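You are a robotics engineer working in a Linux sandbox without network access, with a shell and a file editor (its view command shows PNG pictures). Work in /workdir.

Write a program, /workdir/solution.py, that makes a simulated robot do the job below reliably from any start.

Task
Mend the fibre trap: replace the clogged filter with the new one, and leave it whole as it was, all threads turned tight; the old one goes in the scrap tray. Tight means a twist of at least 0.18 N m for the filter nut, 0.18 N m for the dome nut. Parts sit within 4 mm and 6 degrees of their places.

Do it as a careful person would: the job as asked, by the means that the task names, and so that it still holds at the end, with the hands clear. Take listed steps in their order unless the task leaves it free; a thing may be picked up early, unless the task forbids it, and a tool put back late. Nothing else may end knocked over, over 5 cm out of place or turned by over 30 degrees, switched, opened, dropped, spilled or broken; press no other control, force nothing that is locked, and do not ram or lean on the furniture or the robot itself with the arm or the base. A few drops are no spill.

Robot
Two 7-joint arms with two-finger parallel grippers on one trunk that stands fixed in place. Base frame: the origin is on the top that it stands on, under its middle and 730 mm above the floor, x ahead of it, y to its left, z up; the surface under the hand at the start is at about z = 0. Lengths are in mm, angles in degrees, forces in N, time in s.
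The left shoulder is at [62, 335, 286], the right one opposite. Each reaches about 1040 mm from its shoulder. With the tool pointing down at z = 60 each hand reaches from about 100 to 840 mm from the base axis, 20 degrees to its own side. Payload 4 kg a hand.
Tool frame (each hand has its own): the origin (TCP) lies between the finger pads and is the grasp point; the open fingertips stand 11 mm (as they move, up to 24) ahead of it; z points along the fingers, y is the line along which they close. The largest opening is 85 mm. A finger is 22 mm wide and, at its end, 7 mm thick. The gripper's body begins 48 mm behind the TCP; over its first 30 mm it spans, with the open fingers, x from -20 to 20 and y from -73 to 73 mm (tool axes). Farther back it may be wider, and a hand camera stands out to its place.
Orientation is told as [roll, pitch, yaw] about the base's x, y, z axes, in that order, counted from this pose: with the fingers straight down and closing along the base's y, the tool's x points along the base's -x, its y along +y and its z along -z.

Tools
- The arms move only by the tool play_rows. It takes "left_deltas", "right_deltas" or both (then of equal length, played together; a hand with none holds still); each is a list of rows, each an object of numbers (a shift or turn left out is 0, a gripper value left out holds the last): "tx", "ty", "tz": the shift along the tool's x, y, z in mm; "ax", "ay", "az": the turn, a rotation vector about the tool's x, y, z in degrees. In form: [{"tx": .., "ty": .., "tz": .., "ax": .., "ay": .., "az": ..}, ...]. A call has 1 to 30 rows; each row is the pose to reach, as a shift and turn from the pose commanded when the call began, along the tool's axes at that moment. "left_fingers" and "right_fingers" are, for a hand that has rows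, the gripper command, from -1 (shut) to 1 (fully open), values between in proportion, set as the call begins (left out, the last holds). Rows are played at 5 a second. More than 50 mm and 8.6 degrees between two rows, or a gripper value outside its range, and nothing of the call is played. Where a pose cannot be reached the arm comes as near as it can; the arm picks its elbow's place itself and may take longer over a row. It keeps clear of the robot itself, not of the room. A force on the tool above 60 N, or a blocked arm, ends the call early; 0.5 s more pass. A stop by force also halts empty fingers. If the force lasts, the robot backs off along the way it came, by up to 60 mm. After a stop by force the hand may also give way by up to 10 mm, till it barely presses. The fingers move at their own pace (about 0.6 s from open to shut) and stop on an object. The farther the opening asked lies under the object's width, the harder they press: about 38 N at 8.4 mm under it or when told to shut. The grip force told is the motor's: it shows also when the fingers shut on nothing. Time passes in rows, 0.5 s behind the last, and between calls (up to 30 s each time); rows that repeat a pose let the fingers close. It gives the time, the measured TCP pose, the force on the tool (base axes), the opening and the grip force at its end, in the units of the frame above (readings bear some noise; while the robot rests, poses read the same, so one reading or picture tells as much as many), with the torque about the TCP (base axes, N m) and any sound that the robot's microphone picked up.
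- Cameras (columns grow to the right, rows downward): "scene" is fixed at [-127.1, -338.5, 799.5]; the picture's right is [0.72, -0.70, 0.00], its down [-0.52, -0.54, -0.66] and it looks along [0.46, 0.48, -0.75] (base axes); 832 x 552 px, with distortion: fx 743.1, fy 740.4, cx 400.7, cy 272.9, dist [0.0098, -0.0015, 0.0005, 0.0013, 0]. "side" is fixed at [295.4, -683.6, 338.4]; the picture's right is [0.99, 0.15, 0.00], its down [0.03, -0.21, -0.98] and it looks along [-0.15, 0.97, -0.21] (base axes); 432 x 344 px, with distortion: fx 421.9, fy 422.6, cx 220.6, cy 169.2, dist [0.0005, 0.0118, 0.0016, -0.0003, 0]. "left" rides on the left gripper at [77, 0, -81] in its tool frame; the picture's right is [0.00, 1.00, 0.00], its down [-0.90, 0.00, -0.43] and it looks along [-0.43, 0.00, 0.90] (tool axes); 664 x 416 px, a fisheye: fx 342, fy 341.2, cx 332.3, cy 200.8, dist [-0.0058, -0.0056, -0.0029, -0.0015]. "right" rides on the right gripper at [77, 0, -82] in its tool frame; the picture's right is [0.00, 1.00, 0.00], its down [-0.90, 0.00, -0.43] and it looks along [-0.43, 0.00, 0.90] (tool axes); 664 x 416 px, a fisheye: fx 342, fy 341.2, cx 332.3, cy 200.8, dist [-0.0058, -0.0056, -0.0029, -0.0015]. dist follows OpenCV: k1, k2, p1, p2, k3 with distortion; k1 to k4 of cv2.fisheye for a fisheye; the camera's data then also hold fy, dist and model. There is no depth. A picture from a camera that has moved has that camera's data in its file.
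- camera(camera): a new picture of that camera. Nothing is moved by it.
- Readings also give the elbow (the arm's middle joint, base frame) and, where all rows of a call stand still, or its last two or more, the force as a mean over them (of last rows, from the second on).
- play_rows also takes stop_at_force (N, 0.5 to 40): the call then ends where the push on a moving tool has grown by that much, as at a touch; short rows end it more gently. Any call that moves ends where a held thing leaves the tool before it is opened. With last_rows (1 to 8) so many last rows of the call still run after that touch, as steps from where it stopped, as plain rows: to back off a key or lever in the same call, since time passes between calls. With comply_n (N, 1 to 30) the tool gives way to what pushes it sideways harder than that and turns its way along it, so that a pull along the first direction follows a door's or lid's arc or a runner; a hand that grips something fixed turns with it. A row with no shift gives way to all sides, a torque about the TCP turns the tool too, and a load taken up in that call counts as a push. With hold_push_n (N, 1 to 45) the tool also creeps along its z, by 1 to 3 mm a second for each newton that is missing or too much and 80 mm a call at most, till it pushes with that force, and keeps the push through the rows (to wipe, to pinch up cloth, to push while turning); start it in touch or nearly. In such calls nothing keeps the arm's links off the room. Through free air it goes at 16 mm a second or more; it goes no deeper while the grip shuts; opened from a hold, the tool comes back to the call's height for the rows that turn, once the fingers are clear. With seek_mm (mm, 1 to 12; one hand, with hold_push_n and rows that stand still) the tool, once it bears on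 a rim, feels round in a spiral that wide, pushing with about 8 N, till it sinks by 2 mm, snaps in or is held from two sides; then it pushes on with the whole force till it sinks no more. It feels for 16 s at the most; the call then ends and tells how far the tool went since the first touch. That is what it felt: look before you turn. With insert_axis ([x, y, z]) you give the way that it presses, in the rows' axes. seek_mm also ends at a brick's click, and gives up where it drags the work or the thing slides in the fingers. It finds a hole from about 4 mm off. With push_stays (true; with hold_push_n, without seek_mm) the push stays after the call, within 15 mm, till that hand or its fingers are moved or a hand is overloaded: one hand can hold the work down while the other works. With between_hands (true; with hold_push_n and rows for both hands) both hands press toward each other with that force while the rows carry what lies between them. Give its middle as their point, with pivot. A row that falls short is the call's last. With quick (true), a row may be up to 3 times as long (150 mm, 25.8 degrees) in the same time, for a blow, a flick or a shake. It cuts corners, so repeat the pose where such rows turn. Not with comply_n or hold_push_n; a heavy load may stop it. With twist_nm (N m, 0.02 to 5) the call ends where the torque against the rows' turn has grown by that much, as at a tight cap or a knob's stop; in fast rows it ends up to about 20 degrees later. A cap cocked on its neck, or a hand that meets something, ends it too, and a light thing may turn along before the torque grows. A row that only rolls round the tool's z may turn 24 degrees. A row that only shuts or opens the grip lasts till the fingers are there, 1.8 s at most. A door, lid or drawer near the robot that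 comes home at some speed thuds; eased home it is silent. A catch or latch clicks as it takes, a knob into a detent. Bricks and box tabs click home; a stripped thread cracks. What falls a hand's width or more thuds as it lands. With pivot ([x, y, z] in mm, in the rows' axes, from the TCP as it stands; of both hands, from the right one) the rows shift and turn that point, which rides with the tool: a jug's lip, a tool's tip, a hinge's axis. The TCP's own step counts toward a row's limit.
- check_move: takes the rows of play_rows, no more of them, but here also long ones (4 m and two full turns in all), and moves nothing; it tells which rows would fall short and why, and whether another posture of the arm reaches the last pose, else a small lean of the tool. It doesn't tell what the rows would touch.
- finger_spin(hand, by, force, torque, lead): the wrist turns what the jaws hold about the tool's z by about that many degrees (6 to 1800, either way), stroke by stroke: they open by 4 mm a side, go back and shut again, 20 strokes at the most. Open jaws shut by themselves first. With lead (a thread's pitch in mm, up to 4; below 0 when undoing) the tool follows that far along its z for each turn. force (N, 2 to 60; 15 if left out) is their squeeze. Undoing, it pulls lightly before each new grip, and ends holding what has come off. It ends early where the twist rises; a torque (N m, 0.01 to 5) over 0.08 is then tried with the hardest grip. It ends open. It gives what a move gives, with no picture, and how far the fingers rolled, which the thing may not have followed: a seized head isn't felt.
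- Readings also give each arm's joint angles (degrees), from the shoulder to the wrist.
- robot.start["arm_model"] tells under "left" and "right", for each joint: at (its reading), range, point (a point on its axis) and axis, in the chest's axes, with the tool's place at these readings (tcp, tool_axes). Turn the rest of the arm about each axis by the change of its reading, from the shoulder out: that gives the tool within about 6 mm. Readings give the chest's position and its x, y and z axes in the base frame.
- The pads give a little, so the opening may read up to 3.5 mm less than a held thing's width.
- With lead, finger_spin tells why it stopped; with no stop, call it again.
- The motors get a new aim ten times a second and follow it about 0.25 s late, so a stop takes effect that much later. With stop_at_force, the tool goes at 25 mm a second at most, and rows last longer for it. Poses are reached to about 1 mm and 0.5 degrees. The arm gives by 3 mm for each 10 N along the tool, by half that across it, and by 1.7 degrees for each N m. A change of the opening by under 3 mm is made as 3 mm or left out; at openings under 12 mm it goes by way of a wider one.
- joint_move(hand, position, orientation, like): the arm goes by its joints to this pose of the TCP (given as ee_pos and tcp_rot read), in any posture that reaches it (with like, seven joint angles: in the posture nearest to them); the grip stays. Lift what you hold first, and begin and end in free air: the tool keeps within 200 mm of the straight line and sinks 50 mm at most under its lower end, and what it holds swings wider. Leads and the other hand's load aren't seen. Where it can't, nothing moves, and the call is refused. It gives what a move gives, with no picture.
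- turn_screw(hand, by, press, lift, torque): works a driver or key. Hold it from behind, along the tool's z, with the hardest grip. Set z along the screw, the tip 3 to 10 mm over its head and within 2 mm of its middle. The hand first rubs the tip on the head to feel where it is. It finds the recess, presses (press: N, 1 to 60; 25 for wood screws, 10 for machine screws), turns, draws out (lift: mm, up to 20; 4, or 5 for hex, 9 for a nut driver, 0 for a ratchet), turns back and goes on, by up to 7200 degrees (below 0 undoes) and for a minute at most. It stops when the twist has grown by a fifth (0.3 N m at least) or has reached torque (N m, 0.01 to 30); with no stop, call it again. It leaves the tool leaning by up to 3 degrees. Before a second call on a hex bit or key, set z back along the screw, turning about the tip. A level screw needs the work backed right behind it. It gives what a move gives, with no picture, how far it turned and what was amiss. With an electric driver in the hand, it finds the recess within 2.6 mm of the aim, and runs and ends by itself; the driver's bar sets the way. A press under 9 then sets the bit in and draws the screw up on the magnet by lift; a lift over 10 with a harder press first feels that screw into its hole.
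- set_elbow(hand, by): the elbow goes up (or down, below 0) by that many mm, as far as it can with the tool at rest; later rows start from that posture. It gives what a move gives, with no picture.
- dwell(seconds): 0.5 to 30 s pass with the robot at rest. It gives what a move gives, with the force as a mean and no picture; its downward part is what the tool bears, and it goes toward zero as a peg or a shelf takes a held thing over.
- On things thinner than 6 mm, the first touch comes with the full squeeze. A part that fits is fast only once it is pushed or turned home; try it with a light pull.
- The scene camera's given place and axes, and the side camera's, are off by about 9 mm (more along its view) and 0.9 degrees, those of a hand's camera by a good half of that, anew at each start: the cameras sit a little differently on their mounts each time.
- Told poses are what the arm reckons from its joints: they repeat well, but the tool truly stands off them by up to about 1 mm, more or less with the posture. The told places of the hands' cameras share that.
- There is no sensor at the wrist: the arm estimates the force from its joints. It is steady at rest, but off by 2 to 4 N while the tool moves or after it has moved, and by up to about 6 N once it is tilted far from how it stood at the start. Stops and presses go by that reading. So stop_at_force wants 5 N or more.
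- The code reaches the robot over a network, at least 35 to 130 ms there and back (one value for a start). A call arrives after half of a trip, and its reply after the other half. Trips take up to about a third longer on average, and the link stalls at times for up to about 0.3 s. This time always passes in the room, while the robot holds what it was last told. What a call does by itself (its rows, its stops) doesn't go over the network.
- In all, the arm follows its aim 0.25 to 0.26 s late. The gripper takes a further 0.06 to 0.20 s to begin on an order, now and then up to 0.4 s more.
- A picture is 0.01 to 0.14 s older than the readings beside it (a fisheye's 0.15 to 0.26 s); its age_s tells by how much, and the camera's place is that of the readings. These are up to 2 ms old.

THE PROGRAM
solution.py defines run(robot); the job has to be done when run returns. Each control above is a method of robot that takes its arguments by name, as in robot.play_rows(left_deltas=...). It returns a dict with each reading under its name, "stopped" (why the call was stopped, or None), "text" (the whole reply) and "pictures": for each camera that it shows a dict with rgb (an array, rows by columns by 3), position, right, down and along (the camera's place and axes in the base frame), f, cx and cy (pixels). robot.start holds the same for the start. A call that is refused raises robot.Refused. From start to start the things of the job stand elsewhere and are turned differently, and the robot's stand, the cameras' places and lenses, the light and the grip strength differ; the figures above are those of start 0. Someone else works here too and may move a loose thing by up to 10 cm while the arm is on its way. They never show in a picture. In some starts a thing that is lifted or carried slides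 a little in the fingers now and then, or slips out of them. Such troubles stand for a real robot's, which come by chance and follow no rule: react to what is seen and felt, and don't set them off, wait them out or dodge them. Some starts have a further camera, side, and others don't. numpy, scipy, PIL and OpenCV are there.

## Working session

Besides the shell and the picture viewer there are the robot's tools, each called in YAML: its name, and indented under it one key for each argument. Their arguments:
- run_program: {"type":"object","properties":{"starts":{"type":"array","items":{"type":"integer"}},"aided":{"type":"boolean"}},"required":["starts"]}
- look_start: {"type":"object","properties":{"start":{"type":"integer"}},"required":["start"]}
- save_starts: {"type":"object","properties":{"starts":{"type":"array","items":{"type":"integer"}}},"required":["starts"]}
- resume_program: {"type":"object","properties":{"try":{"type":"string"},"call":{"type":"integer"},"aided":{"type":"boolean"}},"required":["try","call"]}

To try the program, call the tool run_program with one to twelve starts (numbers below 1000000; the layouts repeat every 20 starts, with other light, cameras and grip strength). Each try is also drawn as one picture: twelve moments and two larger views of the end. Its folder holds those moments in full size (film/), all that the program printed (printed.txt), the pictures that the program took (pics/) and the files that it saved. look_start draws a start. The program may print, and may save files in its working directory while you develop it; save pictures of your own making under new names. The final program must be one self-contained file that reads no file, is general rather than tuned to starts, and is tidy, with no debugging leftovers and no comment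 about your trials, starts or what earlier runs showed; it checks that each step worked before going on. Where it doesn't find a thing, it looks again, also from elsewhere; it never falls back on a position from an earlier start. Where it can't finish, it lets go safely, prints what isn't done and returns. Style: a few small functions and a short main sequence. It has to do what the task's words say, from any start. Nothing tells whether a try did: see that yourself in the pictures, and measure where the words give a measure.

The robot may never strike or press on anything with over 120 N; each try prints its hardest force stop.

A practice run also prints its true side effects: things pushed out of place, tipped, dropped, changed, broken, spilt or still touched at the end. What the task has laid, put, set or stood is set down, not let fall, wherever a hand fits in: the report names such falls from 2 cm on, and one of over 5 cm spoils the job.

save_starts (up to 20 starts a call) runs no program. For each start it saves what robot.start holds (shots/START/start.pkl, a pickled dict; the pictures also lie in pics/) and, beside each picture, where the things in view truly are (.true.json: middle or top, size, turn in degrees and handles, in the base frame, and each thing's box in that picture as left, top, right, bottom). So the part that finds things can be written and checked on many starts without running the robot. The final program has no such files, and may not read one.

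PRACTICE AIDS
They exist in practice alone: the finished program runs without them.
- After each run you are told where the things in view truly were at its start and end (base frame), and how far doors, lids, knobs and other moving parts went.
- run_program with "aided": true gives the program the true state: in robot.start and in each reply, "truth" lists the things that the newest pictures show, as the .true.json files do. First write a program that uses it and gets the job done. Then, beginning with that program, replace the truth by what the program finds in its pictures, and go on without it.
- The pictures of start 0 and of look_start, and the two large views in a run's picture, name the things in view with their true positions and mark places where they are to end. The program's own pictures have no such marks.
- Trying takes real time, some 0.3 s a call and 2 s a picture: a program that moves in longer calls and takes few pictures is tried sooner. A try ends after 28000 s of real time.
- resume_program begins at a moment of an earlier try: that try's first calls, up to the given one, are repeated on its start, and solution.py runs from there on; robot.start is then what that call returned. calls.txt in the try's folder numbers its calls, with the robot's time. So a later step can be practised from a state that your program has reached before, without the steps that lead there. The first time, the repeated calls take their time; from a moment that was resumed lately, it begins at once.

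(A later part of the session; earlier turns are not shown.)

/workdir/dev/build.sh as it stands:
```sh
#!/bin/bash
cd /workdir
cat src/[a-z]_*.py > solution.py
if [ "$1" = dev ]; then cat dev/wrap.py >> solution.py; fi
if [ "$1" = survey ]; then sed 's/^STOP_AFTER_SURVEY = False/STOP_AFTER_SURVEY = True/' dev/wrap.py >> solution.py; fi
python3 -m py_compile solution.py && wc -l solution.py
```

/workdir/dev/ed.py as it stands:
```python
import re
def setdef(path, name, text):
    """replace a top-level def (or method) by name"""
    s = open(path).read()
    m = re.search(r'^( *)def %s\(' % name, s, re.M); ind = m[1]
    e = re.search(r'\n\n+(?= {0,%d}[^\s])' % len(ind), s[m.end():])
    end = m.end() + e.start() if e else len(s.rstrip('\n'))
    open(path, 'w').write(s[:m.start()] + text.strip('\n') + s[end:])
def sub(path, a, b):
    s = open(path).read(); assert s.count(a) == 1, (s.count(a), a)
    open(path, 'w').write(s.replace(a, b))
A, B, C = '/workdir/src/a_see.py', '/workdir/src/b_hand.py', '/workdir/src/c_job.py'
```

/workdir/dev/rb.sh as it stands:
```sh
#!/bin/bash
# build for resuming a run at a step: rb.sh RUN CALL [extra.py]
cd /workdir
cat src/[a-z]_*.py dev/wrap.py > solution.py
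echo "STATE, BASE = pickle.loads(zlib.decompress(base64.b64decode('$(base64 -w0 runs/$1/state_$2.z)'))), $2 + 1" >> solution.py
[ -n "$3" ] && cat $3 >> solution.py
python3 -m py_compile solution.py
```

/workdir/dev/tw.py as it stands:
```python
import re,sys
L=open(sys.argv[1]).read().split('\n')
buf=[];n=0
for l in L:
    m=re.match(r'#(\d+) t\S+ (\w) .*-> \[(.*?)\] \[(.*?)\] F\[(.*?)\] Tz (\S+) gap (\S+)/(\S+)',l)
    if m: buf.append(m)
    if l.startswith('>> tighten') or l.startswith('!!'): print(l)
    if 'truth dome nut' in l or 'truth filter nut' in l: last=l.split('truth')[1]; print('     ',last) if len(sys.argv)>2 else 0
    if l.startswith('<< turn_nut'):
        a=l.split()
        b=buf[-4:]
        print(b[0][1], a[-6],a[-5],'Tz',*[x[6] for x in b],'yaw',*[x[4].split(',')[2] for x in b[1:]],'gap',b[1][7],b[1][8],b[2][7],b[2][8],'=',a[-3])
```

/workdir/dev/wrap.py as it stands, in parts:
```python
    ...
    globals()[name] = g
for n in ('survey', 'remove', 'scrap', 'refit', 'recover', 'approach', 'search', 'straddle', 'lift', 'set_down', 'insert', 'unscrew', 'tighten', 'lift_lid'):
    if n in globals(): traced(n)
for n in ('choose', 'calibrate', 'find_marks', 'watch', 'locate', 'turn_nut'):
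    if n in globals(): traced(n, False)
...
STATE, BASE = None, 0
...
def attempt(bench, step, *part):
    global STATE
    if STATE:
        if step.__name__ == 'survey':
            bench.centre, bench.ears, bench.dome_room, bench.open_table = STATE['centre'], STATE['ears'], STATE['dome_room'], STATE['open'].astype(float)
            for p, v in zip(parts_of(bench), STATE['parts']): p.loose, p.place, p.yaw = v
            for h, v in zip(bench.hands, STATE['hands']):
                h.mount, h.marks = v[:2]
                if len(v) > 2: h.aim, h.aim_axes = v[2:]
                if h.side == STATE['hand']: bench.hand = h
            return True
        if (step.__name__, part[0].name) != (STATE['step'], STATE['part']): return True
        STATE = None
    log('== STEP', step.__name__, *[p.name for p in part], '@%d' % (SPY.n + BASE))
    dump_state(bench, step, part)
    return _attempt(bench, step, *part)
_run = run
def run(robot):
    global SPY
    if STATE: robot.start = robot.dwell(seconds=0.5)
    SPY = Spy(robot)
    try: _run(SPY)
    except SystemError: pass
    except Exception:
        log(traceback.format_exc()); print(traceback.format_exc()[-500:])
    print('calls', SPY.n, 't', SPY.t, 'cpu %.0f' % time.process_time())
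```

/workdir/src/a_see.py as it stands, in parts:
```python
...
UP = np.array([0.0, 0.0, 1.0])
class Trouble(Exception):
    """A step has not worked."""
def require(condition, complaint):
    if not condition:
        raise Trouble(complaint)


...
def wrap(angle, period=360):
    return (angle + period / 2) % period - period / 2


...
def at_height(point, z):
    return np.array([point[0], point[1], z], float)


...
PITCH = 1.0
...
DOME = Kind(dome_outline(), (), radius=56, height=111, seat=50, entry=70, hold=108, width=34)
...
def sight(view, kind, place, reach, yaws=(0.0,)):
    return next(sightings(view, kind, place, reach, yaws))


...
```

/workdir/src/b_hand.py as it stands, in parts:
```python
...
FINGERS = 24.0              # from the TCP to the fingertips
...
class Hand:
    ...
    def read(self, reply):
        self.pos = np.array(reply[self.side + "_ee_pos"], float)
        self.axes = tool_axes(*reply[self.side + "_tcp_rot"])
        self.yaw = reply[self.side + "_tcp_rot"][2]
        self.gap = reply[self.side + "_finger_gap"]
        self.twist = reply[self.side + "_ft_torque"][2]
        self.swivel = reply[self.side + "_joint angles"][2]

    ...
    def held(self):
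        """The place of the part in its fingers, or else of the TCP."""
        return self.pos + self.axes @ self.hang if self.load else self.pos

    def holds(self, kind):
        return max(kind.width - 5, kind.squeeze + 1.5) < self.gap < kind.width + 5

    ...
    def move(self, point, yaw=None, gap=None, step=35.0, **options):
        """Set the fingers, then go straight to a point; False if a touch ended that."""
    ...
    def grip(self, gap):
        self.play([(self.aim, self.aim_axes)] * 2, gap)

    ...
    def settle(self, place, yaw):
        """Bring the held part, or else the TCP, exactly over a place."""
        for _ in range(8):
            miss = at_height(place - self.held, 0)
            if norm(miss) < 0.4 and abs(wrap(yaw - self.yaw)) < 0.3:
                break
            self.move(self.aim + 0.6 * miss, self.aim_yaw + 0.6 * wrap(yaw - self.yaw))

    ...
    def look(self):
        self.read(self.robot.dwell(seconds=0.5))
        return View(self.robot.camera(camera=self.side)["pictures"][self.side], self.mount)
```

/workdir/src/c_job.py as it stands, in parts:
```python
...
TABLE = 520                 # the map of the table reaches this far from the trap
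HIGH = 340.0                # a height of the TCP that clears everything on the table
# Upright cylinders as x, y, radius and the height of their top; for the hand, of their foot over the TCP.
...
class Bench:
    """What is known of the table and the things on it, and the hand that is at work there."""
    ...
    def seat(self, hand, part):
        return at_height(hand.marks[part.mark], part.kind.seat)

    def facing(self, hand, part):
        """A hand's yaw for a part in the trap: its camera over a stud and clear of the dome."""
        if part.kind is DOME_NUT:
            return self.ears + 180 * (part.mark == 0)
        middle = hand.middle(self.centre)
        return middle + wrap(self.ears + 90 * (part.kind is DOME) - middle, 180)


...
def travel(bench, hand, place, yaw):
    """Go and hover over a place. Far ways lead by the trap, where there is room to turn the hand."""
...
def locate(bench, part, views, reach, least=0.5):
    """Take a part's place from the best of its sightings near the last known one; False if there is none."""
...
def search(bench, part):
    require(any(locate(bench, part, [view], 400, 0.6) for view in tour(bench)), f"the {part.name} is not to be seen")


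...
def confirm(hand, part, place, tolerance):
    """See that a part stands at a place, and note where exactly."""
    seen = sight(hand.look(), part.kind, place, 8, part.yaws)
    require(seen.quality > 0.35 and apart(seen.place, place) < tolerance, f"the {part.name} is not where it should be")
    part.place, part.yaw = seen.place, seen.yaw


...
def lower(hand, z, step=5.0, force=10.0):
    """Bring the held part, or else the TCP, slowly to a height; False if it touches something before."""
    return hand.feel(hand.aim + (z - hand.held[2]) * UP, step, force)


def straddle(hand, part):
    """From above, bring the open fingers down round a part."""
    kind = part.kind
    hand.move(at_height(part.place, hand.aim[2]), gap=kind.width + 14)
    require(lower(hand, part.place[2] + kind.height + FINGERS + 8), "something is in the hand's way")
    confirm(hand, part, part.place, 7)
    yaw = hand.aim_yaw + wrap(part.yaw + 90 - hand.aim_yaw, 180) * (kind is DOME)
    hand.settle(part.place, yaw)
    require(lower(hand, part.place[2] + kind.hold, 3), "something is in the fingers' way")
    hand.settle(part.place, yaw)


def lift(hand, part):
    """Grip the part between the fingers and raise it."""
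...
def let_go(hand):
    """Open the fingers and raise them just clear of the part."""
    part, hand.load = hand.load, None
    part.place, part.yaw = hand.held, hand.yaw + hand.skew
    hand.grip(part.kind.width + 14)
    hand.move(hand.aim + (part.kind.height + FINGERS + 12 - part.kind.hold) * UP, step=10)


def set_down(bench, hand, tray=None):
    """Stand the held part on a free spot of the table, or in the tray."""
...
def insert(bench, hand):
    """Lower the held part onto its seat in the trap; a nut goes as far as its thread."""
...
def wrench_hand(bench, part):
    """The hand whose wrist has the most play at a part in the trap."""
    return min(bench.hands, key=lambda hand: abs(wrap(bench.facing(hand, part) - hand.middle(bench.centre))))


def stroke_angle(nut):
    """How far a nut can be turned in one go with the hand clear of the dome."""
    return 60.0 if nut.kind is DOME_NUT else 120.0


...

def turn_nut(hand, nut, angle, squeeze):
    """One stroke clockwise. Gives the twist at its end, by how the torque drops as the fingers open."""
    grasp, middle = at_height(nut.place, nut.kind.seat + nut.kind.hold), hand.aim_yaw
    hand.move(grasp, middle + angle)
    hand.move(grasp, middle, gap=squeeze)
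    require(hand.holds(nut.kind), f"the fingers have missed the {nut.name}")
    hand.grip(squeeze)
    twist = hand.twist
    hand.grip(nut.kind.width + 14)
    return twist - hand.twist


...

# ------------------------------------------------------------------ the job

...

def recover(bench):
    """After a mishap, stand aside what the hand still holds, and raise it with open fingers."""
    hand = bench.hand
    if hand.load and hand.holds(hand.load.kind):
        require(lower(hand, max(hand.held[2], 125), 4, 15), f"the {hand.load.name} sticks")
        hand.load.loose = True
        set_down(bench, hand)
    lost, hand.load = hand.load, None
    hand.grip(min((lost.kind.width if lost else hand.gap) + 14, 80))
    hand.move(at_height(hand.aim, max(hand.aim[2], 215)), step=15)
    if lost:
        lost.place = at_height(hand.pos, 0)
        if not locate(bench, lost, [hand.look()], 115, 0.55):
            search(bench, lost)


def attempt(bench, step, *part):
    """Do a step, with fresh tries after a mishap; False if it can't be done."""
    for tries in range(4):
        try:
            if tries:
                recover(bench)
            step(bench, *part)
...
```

```bash
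cd /workdir && python3 dev/tw.py runs/030_start26/log.txt x | tail -45; ls runs/031_start26/pics | head -50 | tr '\n' ' '
```

```text
       filter nut [220.0, -270.0, 32.0] yaw 84.0 tilt 0 [25.0, 39.0]
       filter nut [220.0, -269.0, 195.0] yaw 84.0 tilt 0 [188.0, 202.0]
       filter nut [238.0, -70.0, 193.0] yaw 84.0 tilt 0 [186.0, 200.0]
       filter nut [237.0, -71.0, 194.0] yaw -36.0 tilt 0 [187.0, 201.0]
       filter nut [238.0, -71.0, 194.0] yaw -36.0 tilt 0 [187.0, 201.0]
       filter nut [237.0, -70.0, 194.0] yaw -36.0 tilt 0 [187.0, 201.0]
       filter nut [236.0, -70.0, 194.0] yaw -36.0 tilt 0 [187.0, 201.0]
       filter nut [237.0, -70.0, 124.0] yaw -36.0 tilt 0 [117.0, 131.0]
       filter nut [238.0, -69.0, 124.0] yaw -36.0 tilt 0 [117.0, 131.0]
       filter nut [237.0, -70.0, 111.0] yaw -35.0 tilt 0 [104.0, 118.0]
>> tighten . filter nut @368
383 120.00 23 Tz 0.18 0.08 0.09 0.13 yaw  29.9  29.9  29.9 gap 27.6 19.2 27.6 19.5 = -0.04
       filter nut [237.0, -70.0, 110.0] yaw 86.0 tilt 0 [103.0, 117.0]
387 120.00 23 Tz 0.11 0.2 0.18 0.19 yaw  30.0  30.0  30.0 gap 27.2 19.2 27.2 19.2 = -0.01
391 120.00 23 Tz 0.13 0.13 0.14 0.16 yaw  29.8  29.9  29.8 gap 26.0 18.8 26.0 18.9 = -0.02
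395 120.00 23 Tz 0.05 0.02 0.04 0.0 yaw  29.8  29.7  29.6 gap 27.6 19.4 27.6 19.6 = 0.04
       filter nut [237.0, -70.0, 109.0] yaw 83.0 tilt 0 [102.0, 116.0]
399 120.00 23 Tz -0.03 0.02 -0.03 0.02 yaw  29.8  29.7  30.0 gap 27.6 19.6 27.6 19.8 = -0.05
403 120.00 23 Tz 0.08 0.06 0.07 0.13 yaw  29.8  29.8  29.8 gap 26.0 19.0 26.0 18.8 = -0.06
407 120.00 23 Tz 0.07 0.17 0.16 0.17 yaw  29.7  29.7  30.0 gap 27.6 19.1 27.6 19.4 = -0.01
       filter nut [237.0, -70.0, 108.0] yaw 84.0 tilt 0 [101.0, 115.0]
411 120.00 23 Tz 0.09 0.01 0.02 0.17 yaw  29.6  29.6  30.1 gap 27.6 19.2 27.6 19.1 = -0.15
415 120.00 23 Tz 0.1 0.18 0.13 0.18 yaw  29.9  29.8  29.8 gap 26.0 18.5 26.0 19.6 = -0.05
419 120.00 23 Tz 0.15 0.18 0.19 0.17 yaw  29.6  29.6  29.5 gap 27.6 19.4 27.6 20.1 = 0.02
       filter nut [237.0, -70.0, 107.0] yaw 83.0 tilt 0 [100.0, 114.0]
423 120.00 23 Tz 0.02 0.18 0.17 0.07 yaw  30.1  30.1  30.1 gap 27.6 19.4 27.6 19.3 = 0.10
427 120.00 23 Tz 0.21 0.08 0.1 0.1 yaw  29.7  29.7  30.2 gap 26.0 19.8 26.0 19.8 = 0.00
431 120.00 23 Tz 0.13 0.23 0.22 0.1 yaw  29.6  29.6  30.0 gap 27.6 19.6 27.6 19.0 = 0.12
       filter nut [237.0, -70.0, 106.0] yaw 82.0 tilt 0 [99.0, 113.0]
435 120.00 23 Tz 0.02 0.07 0.04 0.06 yaw  30.0  29.9  29.9 gap 27.6 20.3 27.6 19.6 = -0.02
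439 120.00 23 Tz 0.1 0.19 0.16 0.12 yaw  29.7  29.7  30.2 gap 26.0 19.5 26.0 19.6 = 0.04
443 120.00 23 Tz 0.01 0.0 -0.02 0.08 yaw  30.0  30.0  30.0 gap 27.6 19.3 27.6 19.6 = -0.10
       filter nut [237.0, -70.0, 105.0] yaw 82.0 tilt 0 [98.0, 112.0]
447 120.00 23 Tz 0.07 0.12 0.09 0.03 yaw  29.8  29.8  29.8 gap 27.6 19.7 27.6 19.2 = 0.06
451 120.00 23 Tz 0.08 0.01 0.01 0.03 yaw  29.9  29.9  29.9 gap 26.0 19.6 26.0 19.9 = -0.02
455 120.00 23 Tz 0.1 0.21 0.23 0.08 yaw  30.5  30.4  29.9 gap 26.0 18.3 26.0 18.8 = 0.15
459 12 0 Tz 0.11 0.51 0.39 -0.01 yaw  30.7  30.3  29.8 gap 26.0 33.3 26.0 34.3 = 0.40
!! insert the dome does not go on @516
!! refit the dome does not go on @516
!! search the dome is not to be seen @563
!! approach the dome is not to be seen @563
!! refit the dome is not to be seen @563
!! search the dome is not to be seen @611
!! approach the dome is not to be seen @611
!! refit the dome is not to be seen @611
1019_left.json 1019_left.png 1029_right.json 1029_right.png 1031_right.json 1031_right.png 1035_right.json 1035_right.png 1047_right.json 1047_right.png 1052_right.json 1052_right.png 1058_right.json 1058_right.png 1063_right.json 1063_right.png 1073_left.json 1073_left.png 1075_left.json 1075_left.png 1080_left.json 1080_left.png 1085_left.json 1085_left.png 1091_left.json 1091_left.png 1103_left.json 1103_left.png 1116_left.json 1116_left.png 1125_left.json 1125_left.png 1407_left.json 1407_left.png 1687_left.json 1687_left.png 1785_left.json 1785_left.png 1794_right.json 1794_right.png 1796_right.json 1796_right.png 1801_right.json 1801_right.png 1806_right.json 1806_right.png 1812_right.json 1812_right.png 1816_right.json 1816_right.png 
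```

```bash
cd /workdir && for d in runs/*; do f=$d/log.txt; [ -f $f ] || f=$d/printed.txt; m=$(grep -oE "gap [0-9.]+/[0-9.]+" $f 2>/dev/null | cut -d/ -f2 | sort -n | tail -1); echo -n "$(basename $d):$m  "; done; echo; grep -il "crack\|strip" runs/*/log.txt | head; grep -h "      | " runs/03*/log.txt | sed 's/[0-9]\+/N/g' | sort | uniq -c | sort -rn | head -20; nproc
```

```text
002_start0:  003_start0:  004_start0:  005_start0:  006_start0:  007_start0:  008_start0:38.7  009_start0:38.6  010_start0:38.0  011_start0:38.4  012_start0:38.2  013_start0:38.0  014_start0:38.0  015_start0:38.3  016_start12:0.2  016_start19:0.2  016_start3:0.2  016_start7:0.2  017_start20:0.2  017_start21:0.3  017_start22:0.2  017_start23:0.2  018_start24:31.5  018_start25:38.5  018_start26:34.6  019_start26:34.2  020_start26:34.7  021_start26:33.8  022_start26:34.4  023_start26:34.2  024_start26:34.6  025_start26:34.4  026_start26:14.0  027_start26:34.2  028_start26:34.4  029_start26:  030_start26:34.4  031_start26:34.5  
runs/017_start20/log.txt
runs/017_start21/log.txt
runs/017_start22/log.txt
runs/017_start23/log.txt
runs/018_start24/log.txt
runs/018_start25/log.txt
runs/018_start26/log.txt
runs/019_start26/log.txt
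runs/020_start26/log.txt
runs/021_start26/log.txt
      8       | stopped in row N (right hand): the force on the tool changed by as much as was asked; the commanded pose now lies on the row's line, as far along as the tool got
      2       | the right tool went since the first touch: [N.N, N.N, -N.N]
      2       | stopped in row N (right hand): it sank and bears again, or is held from two sides; the commanded pose is now the measured one
      2       | stopped in row N (left hand): the force on the tool changed by as much as was asked; the commanded pose now lies on the row's line, as far along as the tool got
      1       | the right tool went since the first touch: [N.N, -N.N, -N.N]
2
```

```bash
cd /workdir && cat > /tmp/e1.py <<'EOF'
import sys; sys.path.insert(0,'dev')
from ed import *
s=open(C).read()
a=s.index('def turn_nut('); b=s.index('# ------------------------------------------------------------------ the job')
s=s[:a]+'''def draw_tight(hand, nut, angle, idle):
    """Turn a nut on in short steps with the hardest grip; True once the torque has risen well over its idle reading."""
    grasp, yaw, twists = hand.aim, hand.aim_yaw, [0.0]
    hand.grip(0)
    for turn in np.arange(6, angle + 1, 6):
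        hand.move(grasp, yaw - turn)
        twists.append(hand.twist - idle)
        if sum(twists[-2:]) / 2 > TWIST:
            return True
    return False


def tighten(bench, nut):
    """Run a nut down with a grip that slips before the thread can suffer, then draw it tight."""
    hand, kind, angle = wrench_hand(bench, nut), nut.kind, stroke_angle(nut)
    nut.place, first = bench.seat(hand, nut), bench.facing(hand, nut) + angle / 2
    travel(bench, hand, nut.place, first)
    straddle(hand, nut)
    grasp, strokes, idle = hand.aim, round(360 * kind.thread / PITCH / angle) + 1, []
    for count in range(strokes + 8):
        hand.move(grasp, first, gap=kind.width + 14)
        idle.append(hand.twist)
        if count < strokes:
            hand.move(grasp, first - angle, gap=kind.width - 4)
            require(hand.holds(kind), f"the fingers have missed the {nut.name}")
        elif draw_tight(hand, nut, angle, np.mean(idle)):
            hand.move(grasp + 25 * UP, gap=kind.width + 14, step=10)
            return confirm(hand, nut, nut.place, 2)
    raise Trouble(f"the {nut.name} does not get tight")


'''+s[b:]
open(C,'w').write(s)
sub(C,'''HIGH = 340.0 ''','''TWIST = 0.32                # N m that the wrist must feel at a nut; its reading is only good to about 0.1
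HIGH = 340.0 ''')
setdef(C,'straddle','''
def straddle(hand, part):
    """From above, bring the open fingers down round a part. A nut on its thread needs no look."""
    kind = part.kind
    hand.move(at_height(part.place, hand.aim[2]), gap=kind.width + 14)
    require(lower(hand, part.place[2] + kind.height + FINGERS + 8), "something is in the hand's way")
    if part.loose or not kind.thread:
        confirm(hand, part, part.place, 7)
    yaw = hand.aim_yaw + wrap(part.yaw + 90 - hand.aim_yaw, 180) * (kind is DOME)
    hand.settle(part.place, yaw)
    require(lower(hand, part.place[2] + kind.hold, 3), "something is in the fingers' way")
    hand.settle(part.place, yaw)
''')
sub('dev/wrap.py',"'locate', 'turn_nut'","'locate', 'draw_tight'")
EOF
python3 /tmp/e1.py && dev/rb.sh 030_start26 953 && grep -n "TWIST" src/*.py
```

```text
src/c_job.py:6:TWIST = 0.32                # N m that the wrist must feel at a nut; its reading is only good to about 0.1
src/c_job.py:381:        if sum(twists[-2:]) / 2 > TWIST:
```

resume_program:
  try: "030_start26"
  call: 953
  aided: true

```text
start 26: the program ran to its end; ended at 2545 s after 337 calls; force stops 0; side effects: none; picture: runs/032_start26/film.png
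truly, at the start (base frame, mm): new filter middle [62.0, -156.0, 34.0], turned -102.0 degrees; foam sleeve middle [237.0, -70.0, 51.0], turned -90.0 degrees; filter lid middle [237.0, -70.0, 92.0], turned -90.0 degrees; trap dome middle [237.0, -70.0, 106.0], turned -90.0 degrees; filter nut middle [237.0, -70.0, 105.0], turned -90.0 degrees; dome nut middle [237.0, 18.0, 63.0], turned -90.0 degrees; dome nut middle [237.0, -158.0, 63.0], turned -90.0 degrees; scrap tray top [322.0, 246.0, 4.0], turned -67.0 degrees; fibre trap leaflet middle [510.0, -71.0, 133.0], turned -89.0 degrees; scrap tray middle [322.0, 246.0, 15.0], turned -67.0 degrees; clamp bar middle [247.0, -427.0, 21.0], turned 0.0 degrees; clamp bar middle [247.0, -475.0, 21.0], turned 0.0 degrees; heating strip middle [247.0, -520.0, 19.0], turned 0.0 degrees; strip holder middle [247.0, -493.0, 9.0], turned -90.0 degrees; insulating bar middle [247.0, -562.0, 25.0], turned 0.0 degrees
truly, at the end (base frame, mm): foam sleeve middle [238.0, -70.0, 51.0], turned -105.0 degrees; filter lid middle [237.0, -70.0, 91.0], turned -98.0 degrees; trap dome middle [237.0, -70.0, 106.0], turned -90.0 degrees; filter nut middle [237.0, -70.0, 105.0], turned -120.0 degrees; dome nut middle [237.0, 18.0, 63.0], turned -2.0 degrees; dome nut middle [237.0, -158.0, 63.0], turned -20.0 degrees; clogged filter middle [321.0, 243.0, 38.0], turned -105.0 degrees; scrap tray top [322.0, 246.0, 4.0], turned -67.0 degrees
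The trap is mended.
calls 336 t 2544.5 cpu 16
```

```bash
cd /workdir; grep -B16 -A5 "<< draw_tight" runs/032_start26/log.txt | sed 's/ j\[.*//' | cut -c1-170
```

```text
      truth dome nut [237.0, -158.0, 63.0] yaw 172.0 tilt 0 [56.0, 71.0]
#179 t2193.1 L 11x[0.0, 0.0, 0.0, -60.0] {'gap': 39.0} -> [235.9, -159.0, 84.2] [0.3, 0.3, 120.4] F[-0.5, 1.1, -0.8] Tz 0.05 gap 39.6/0.1
#180 t2196.2 L 11x[0.0, 0.0, 0.0, 60.0] {'gap': 21.0} -> [236.2, -158.4, 83.9] [-0.2, 0.2, 60.3] F[1.6, 1.8, 0.2] Tz 0.2 gap 25.6/19.6
#181 t2199.1 L 11x[0.0, 0.0, 0.0, -60.0] {'gap': 39.0} -> [235.5, -158.7, 83.0] [0.2, 0.2, 120.4] F[-0.4, 1.6, 0.1] Tz 0.03 gap 38.8/0.2
#182 t2202.3 L 11x[0.0, 0.0, 0.0, 60.0] {'gap': 21.0} -> [236.4, -158.1, 84.1] [0.0, -0.1, 60.3] F[1.1, 3.1, 1.2] Tz 0.22 gap 25.6/19.5
#183 t2205.2 L 11x[0.0, 0.0, 0.0, -60.0] {'gap': 39.0} -> [236.0, -158.6, 83.6] [0.1, 0.3, 120.1] F[0.0, 0.4, 0.7] Tz 0.05 gap 38.8/0.0
#184 t2208.2 L 11x[0.0, 0.0, 0.0, 60.0] {'gap': 21.0} -> [236.3, -158.1, 83.4] [-0.3, 0.3, 60.5] F[2.5, 1.0, 0.5] Tz 0.53 gap 24.0/20.1
#185 t2211.1 L 11x[0.0, 0.0, 0.0, -60.0] {'gap': 39.0} -> [235.5, -158.9, 83.9] [0.0, 0.3, 120.5] F[0.5, 0.9, -0.8] Tz 0.14 gap 39.6/0.0
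#186 t2214.3 L 11x[0.0, 0.0, 0.0, 60.0] {'gap': 21.0} -> [235.8, -159.3, 83.7] [0.0, 0.1, 60.2] F[0.9, -1.1, 0.0] Tz 0.13 gap 24.8/17.4
#187 t2217.4 L 11x[0.0, 0.0, 0.0, -60.0] {'gap': 39.0} -> [236.1, -158.9, 83.1] [0.3, 0.2, 120.2] F[0.9, 1.1, -0.7] Tz 0.12 gap 39.2/0.2
#188 t2218.6 L 2x[0.0, 0.0, 0.0, 0.0] {'gap': 0.0} -> [236.9, -158.0, 84.0] [0.1, 0.2, 120.2] F[2.8, 3.1, -1.3] Tz -0.09 gap 26.0/33.4
#189 t2219.3 L 1x[0.0, 0.0, 0.0, 6.0]  -> [236.5, -157.5, 83.9] [-0.2, 0.1, 114.5] F[2.0, 3.7, 0.5] Tz 0.33 gap 25.6/34.0
#190 t2220.0 L 1x[0.0, 0.0, 0.0, 6.0]  -> [236.7, -158.0, 84.0] [-0.2, 0.3, 108.1] F[2.4, 1.7, -0.4] Tz 0.17 gap 25.2/33.9
#191 t2220.8 L 1x[0.0, 0.0, 0.0, 6.0]  -> [236.6, -157.7, 84.0] [-0.2, 0.1, 102.1] F[2.4, 4.3, -0.4] Tz 0.05 gap 24.4/33.9
#192 t2221.5 L 1x[0.0, 0.0, 0.0, 6.0]  -> [236.7, -158.4, 84.0] [-0.2, 0.0, 96.8] F[1.9, 1.9, -0.2] Tz 0.72 gap 24.0/33.5
#193 t2222.3 L 1x[0.0, 0.0, 0.0, 6.0]  -> [236.6, -158.3, 84.0] [-0.2, 0.0, 90.9] F[3.2, 1.8, -1.5] Tz 0.65 gap 24.4/33.1
<< draw_tight left right dome nut 60.00 0.13 = True cpu 0.0
#194 t2224.4 L 6x[0.0, 0.0, -25.0, 0.0] {'gap': 39.0} -> [235.9, -158.4, 108.9] [-0.2, 0.0, 90.3] F[1.0, 0.8, -1.2] Tz 0.16 gap 39.2/0.1
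#196 camera left
   see DOME_NUT confirm r 8 [ 236.7  -158.11   56.  ] yaw -0.0 q 0.59 d [0.39 0.12 0.  ] err [-0.3  -0.11  0.  ] tyaw -20.0 tilt 0
== STEP refit left dome nut @1150
>> refit . left dome nut @196
--
#316 t2498.0 R 11x[0.0, 0.0, 0.0, 60.0] {'gap': 21.0} -> [237.0, 18.1, 83.9] [0.0, -0.1, -120.1] F[-2.0, 0.3, -0.2] Tz 0.08 gap 24.0/19.8
#317 t2501.0 R 11x[0.0, 0.0, 0.0, -60.0] {'gap': 39.0} -> [237.9, 18.1, 84.1] [-0.2, 0.0, -60.0] F[1.9, 2.4, 0.6] Tz -0.01 gap 39.6/0.1
#318 t2503.9 R 11x[0.0, 0.0, 0.0, 60.0] {'gap': 21.0} -> [236.6, 17.4, 83.9] [-0.1, 0.0, -120.1] F[-1.2, -0.1, 0.5] Tz 0.13 gap 25.6/19.8
      truth dome nut [237.0, 18.0, 63.0] yaw -157.0 tilt 0 [56.0, 71.0]
#319 t2506.8 R 11x[0.0, 0.0, 0.0, -60.0] {'gap': 39.0} -> [237.9, 17.8, 84.0] [-0.2, 0.1, -59.9] F[0.6, 0.9, 0.8] Tz 0.03 gap 38.8/0.0
#320 t2510.0 R 11x[0.0, 0.0, 0.0, 60.0] {'gap': 21.0} -> [236.5, 17.5, 83.8] [-0.2, 0.1, -120.0] F[-3.2, -0.2, 0.3] Tz 0.0 gap 25.6/19.3
#321 t2512.9 R 11x[0.0, 0.0, 0.0, -60.0] {'gap': 39.0} -> [237.3, 17.9, 83.8] [0.2, 0.1, -59.9] F[1.9, 1.9, 2.1] Tz 0.18 gap 38.8/0.0
#322 t2515.9 R 11x[0.0, 0.0, 0.0, 60.0] {'gap': 21.0} -> [236.8, 18.0, 83.5] [0.2, -0.2, -120.0] F[-1.2, 2.8, 0.3] Tz 0.19 gap 24.0/20.3
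#323 t2518.8 R 11x[0.0, 0.0, 0.0, -60.0] {'gap': 39.0} -> [238.0, 18.1, 84.1] [0.0, 0.0, -60.1] F[-0.6, 0.8, 0.9] Tz 0.09 gap 39.6/0.0
#324 t2522.0 R 11x[0.0, 0.0, 0.0, 60.0] {'gap': 21.0} -> [236.9, 17.9, 83.9] [-0.3, 0.0, -119.9] F[-2.0, -1.0, 1.2] Tz 0.0 gap 25.2/18.0
#325 t2525.2 R 11x[0.0, 0.0, 0.0, -60.0] {'gap': 39.0} -> [237.4, 18.1, 84.3] [0.1, 0.1, -60.1] F[2.4, -0.1, 0.4] Tz -0.05 gap 39.6/0.0
#326 t2528.9 R 11x[0.0, 0.0, 0.0, 60.0] {'gap': 21.0} -> [237.0, 18.3, 83.9] [0.0, 0.0, -119.8] F[-0.1, 3.5, 0.6] Tz 0.24 gap 25.6/20.1
#327 t2531.9 R 11x[0.0, 0.0, 0.0, -60.0] {'gap': 39.0} -> [237.8, 17.7, 83.6] [-0.1, -0.1, -59.9] F[0.1, 0.9, 1.5] Tz 0.0 gap 39.6/0.1
#328 t2533.2 R 2x[0.0, 0.0, 0.0, 0.0] {'gap': 0.0} -> [237.4, 17.7, 83.8] [-0.2, -0.1, -60.1] F[-1.2, -0.4, 3.9] Tz 0.04 gap 24.4/33.7
#329 t2534.0 R 1x[0.0, 0.0, 0.0, 6.0]  -> [237.3, 17.8, 83.7] [-0.2, 0.0, -65.5] F[1.1, 0.9, 1.7] Tz 0.39 gap 24.0/33.9
#330 t2534.7 R 1x[0.0, 0.0, 0.0, 6.0]  -> [237.0, 17.7, 83.8] [-0.2, 0.0, -71.2] F[1.0, 1.0, 0.7] Tz 0.44 gap 24.0/33.5
<< draw_tight right left dome nut 60.00 0.06 = True cpu 0.0
#331 t2536.8 R 6x[0.0, 0.0, -25.0, 0.0] {'gap': 39.0} -> [237.4, 17.9, 109.5] [-0.1, 0.1, -71.9] F[1.8, 0.5, 0.1] Tz -0.05 gap 39.2/0.2
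#333 camera right
   see DOME_NUT confirm r 8 [237.48  18.35  56.  ] yaw -0.0 q 0.65 d [-0.31  0.44  0.  ] err [0.48 0.35 0.  ] tyaw -2.0 tilt 0
#334 t2540.1 R 7x[0.0, 0.0, -231.3, 0.0]  -> [237.6, 17.1, 340.1] [-0.1, 0.1, -72.0] F[1.1, 2.5, 1.0] Tz 0.08 gap 39.2/0.0
#335 t2541.2 R 3x[-82.9, -27.3, 0.1, 0.0]  -> [237.1, -69.7, 340.0] [0.0, 0.2, -72.0] F[0.2, -0.8, 1.4] Tz 0.02 gap 39.2/0.1
```

```bash
cd /workdir && cat > /tmp/e2.py <<'EOF'
import sys; sys.path.insert(0,'dev')
from ed import *
setdef(C,'recover','''
def recover(bench):
    """After a mishap, stand aside what the hand still holds, raise the hand, and find what it has lost."""
    hand = bench.hand
    if not hand:
        return
    part = hand.load
    if part and hand.holds(part.kind):
        if not lower(hand, max(hand.held[2], 125), 4, 15):
            return let_go(hand)
        part.loose = True
        return set_down(bench, hand)
    hand.load = None
    hand.grip(min((part.kind.width if part else hand.gap) + 14, 80))
    hand.move(at_height(hand.aim, max(hand.aim[2], 215)), step=15)
    if part:
        view, seat = hand.look(), bench.seat(hand, part) + part.kind.thread * UP
        part.loose = sight(view, part.kind, seat, 3, part.yaws).quality < 0.45
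        part.place = at_height(hand.pos, 0)
        if part.loose and not locate(bench, part, [view], 115, 0.55):
            search(bench, part)
''')
setdef(C,'run','''
def run(robot):
    bench = Bench(robot)
    steps = [(survey,), *((remove, part) for part in bench.covers), (scrap, bench.old_filter),
             *((refit, part) for part in (bench.new_filter, *reversed(bench.covers)))]
    while steps and attempt(bench, *steps[0]):
        steps.pop(0)
    if steps:
        attempt(bench, recover)
    attempt(bench, withdraw)
    print("Not done:" if steps else "The trap is mended.", *(f"{s[0].__name__} {s[-1].name}" for s in steps if s[1:]))
''')
sub('dev/wrap.py',"    if STATE:\n        if step","    if STATE and step.__name__ in ('recover', 'withdraw'): STATE = None\n    if STATE:\n        if step")
EOF
python3 /tmp/e2.py && dev/build.sh dev
```

```text
1075 solution.py
```

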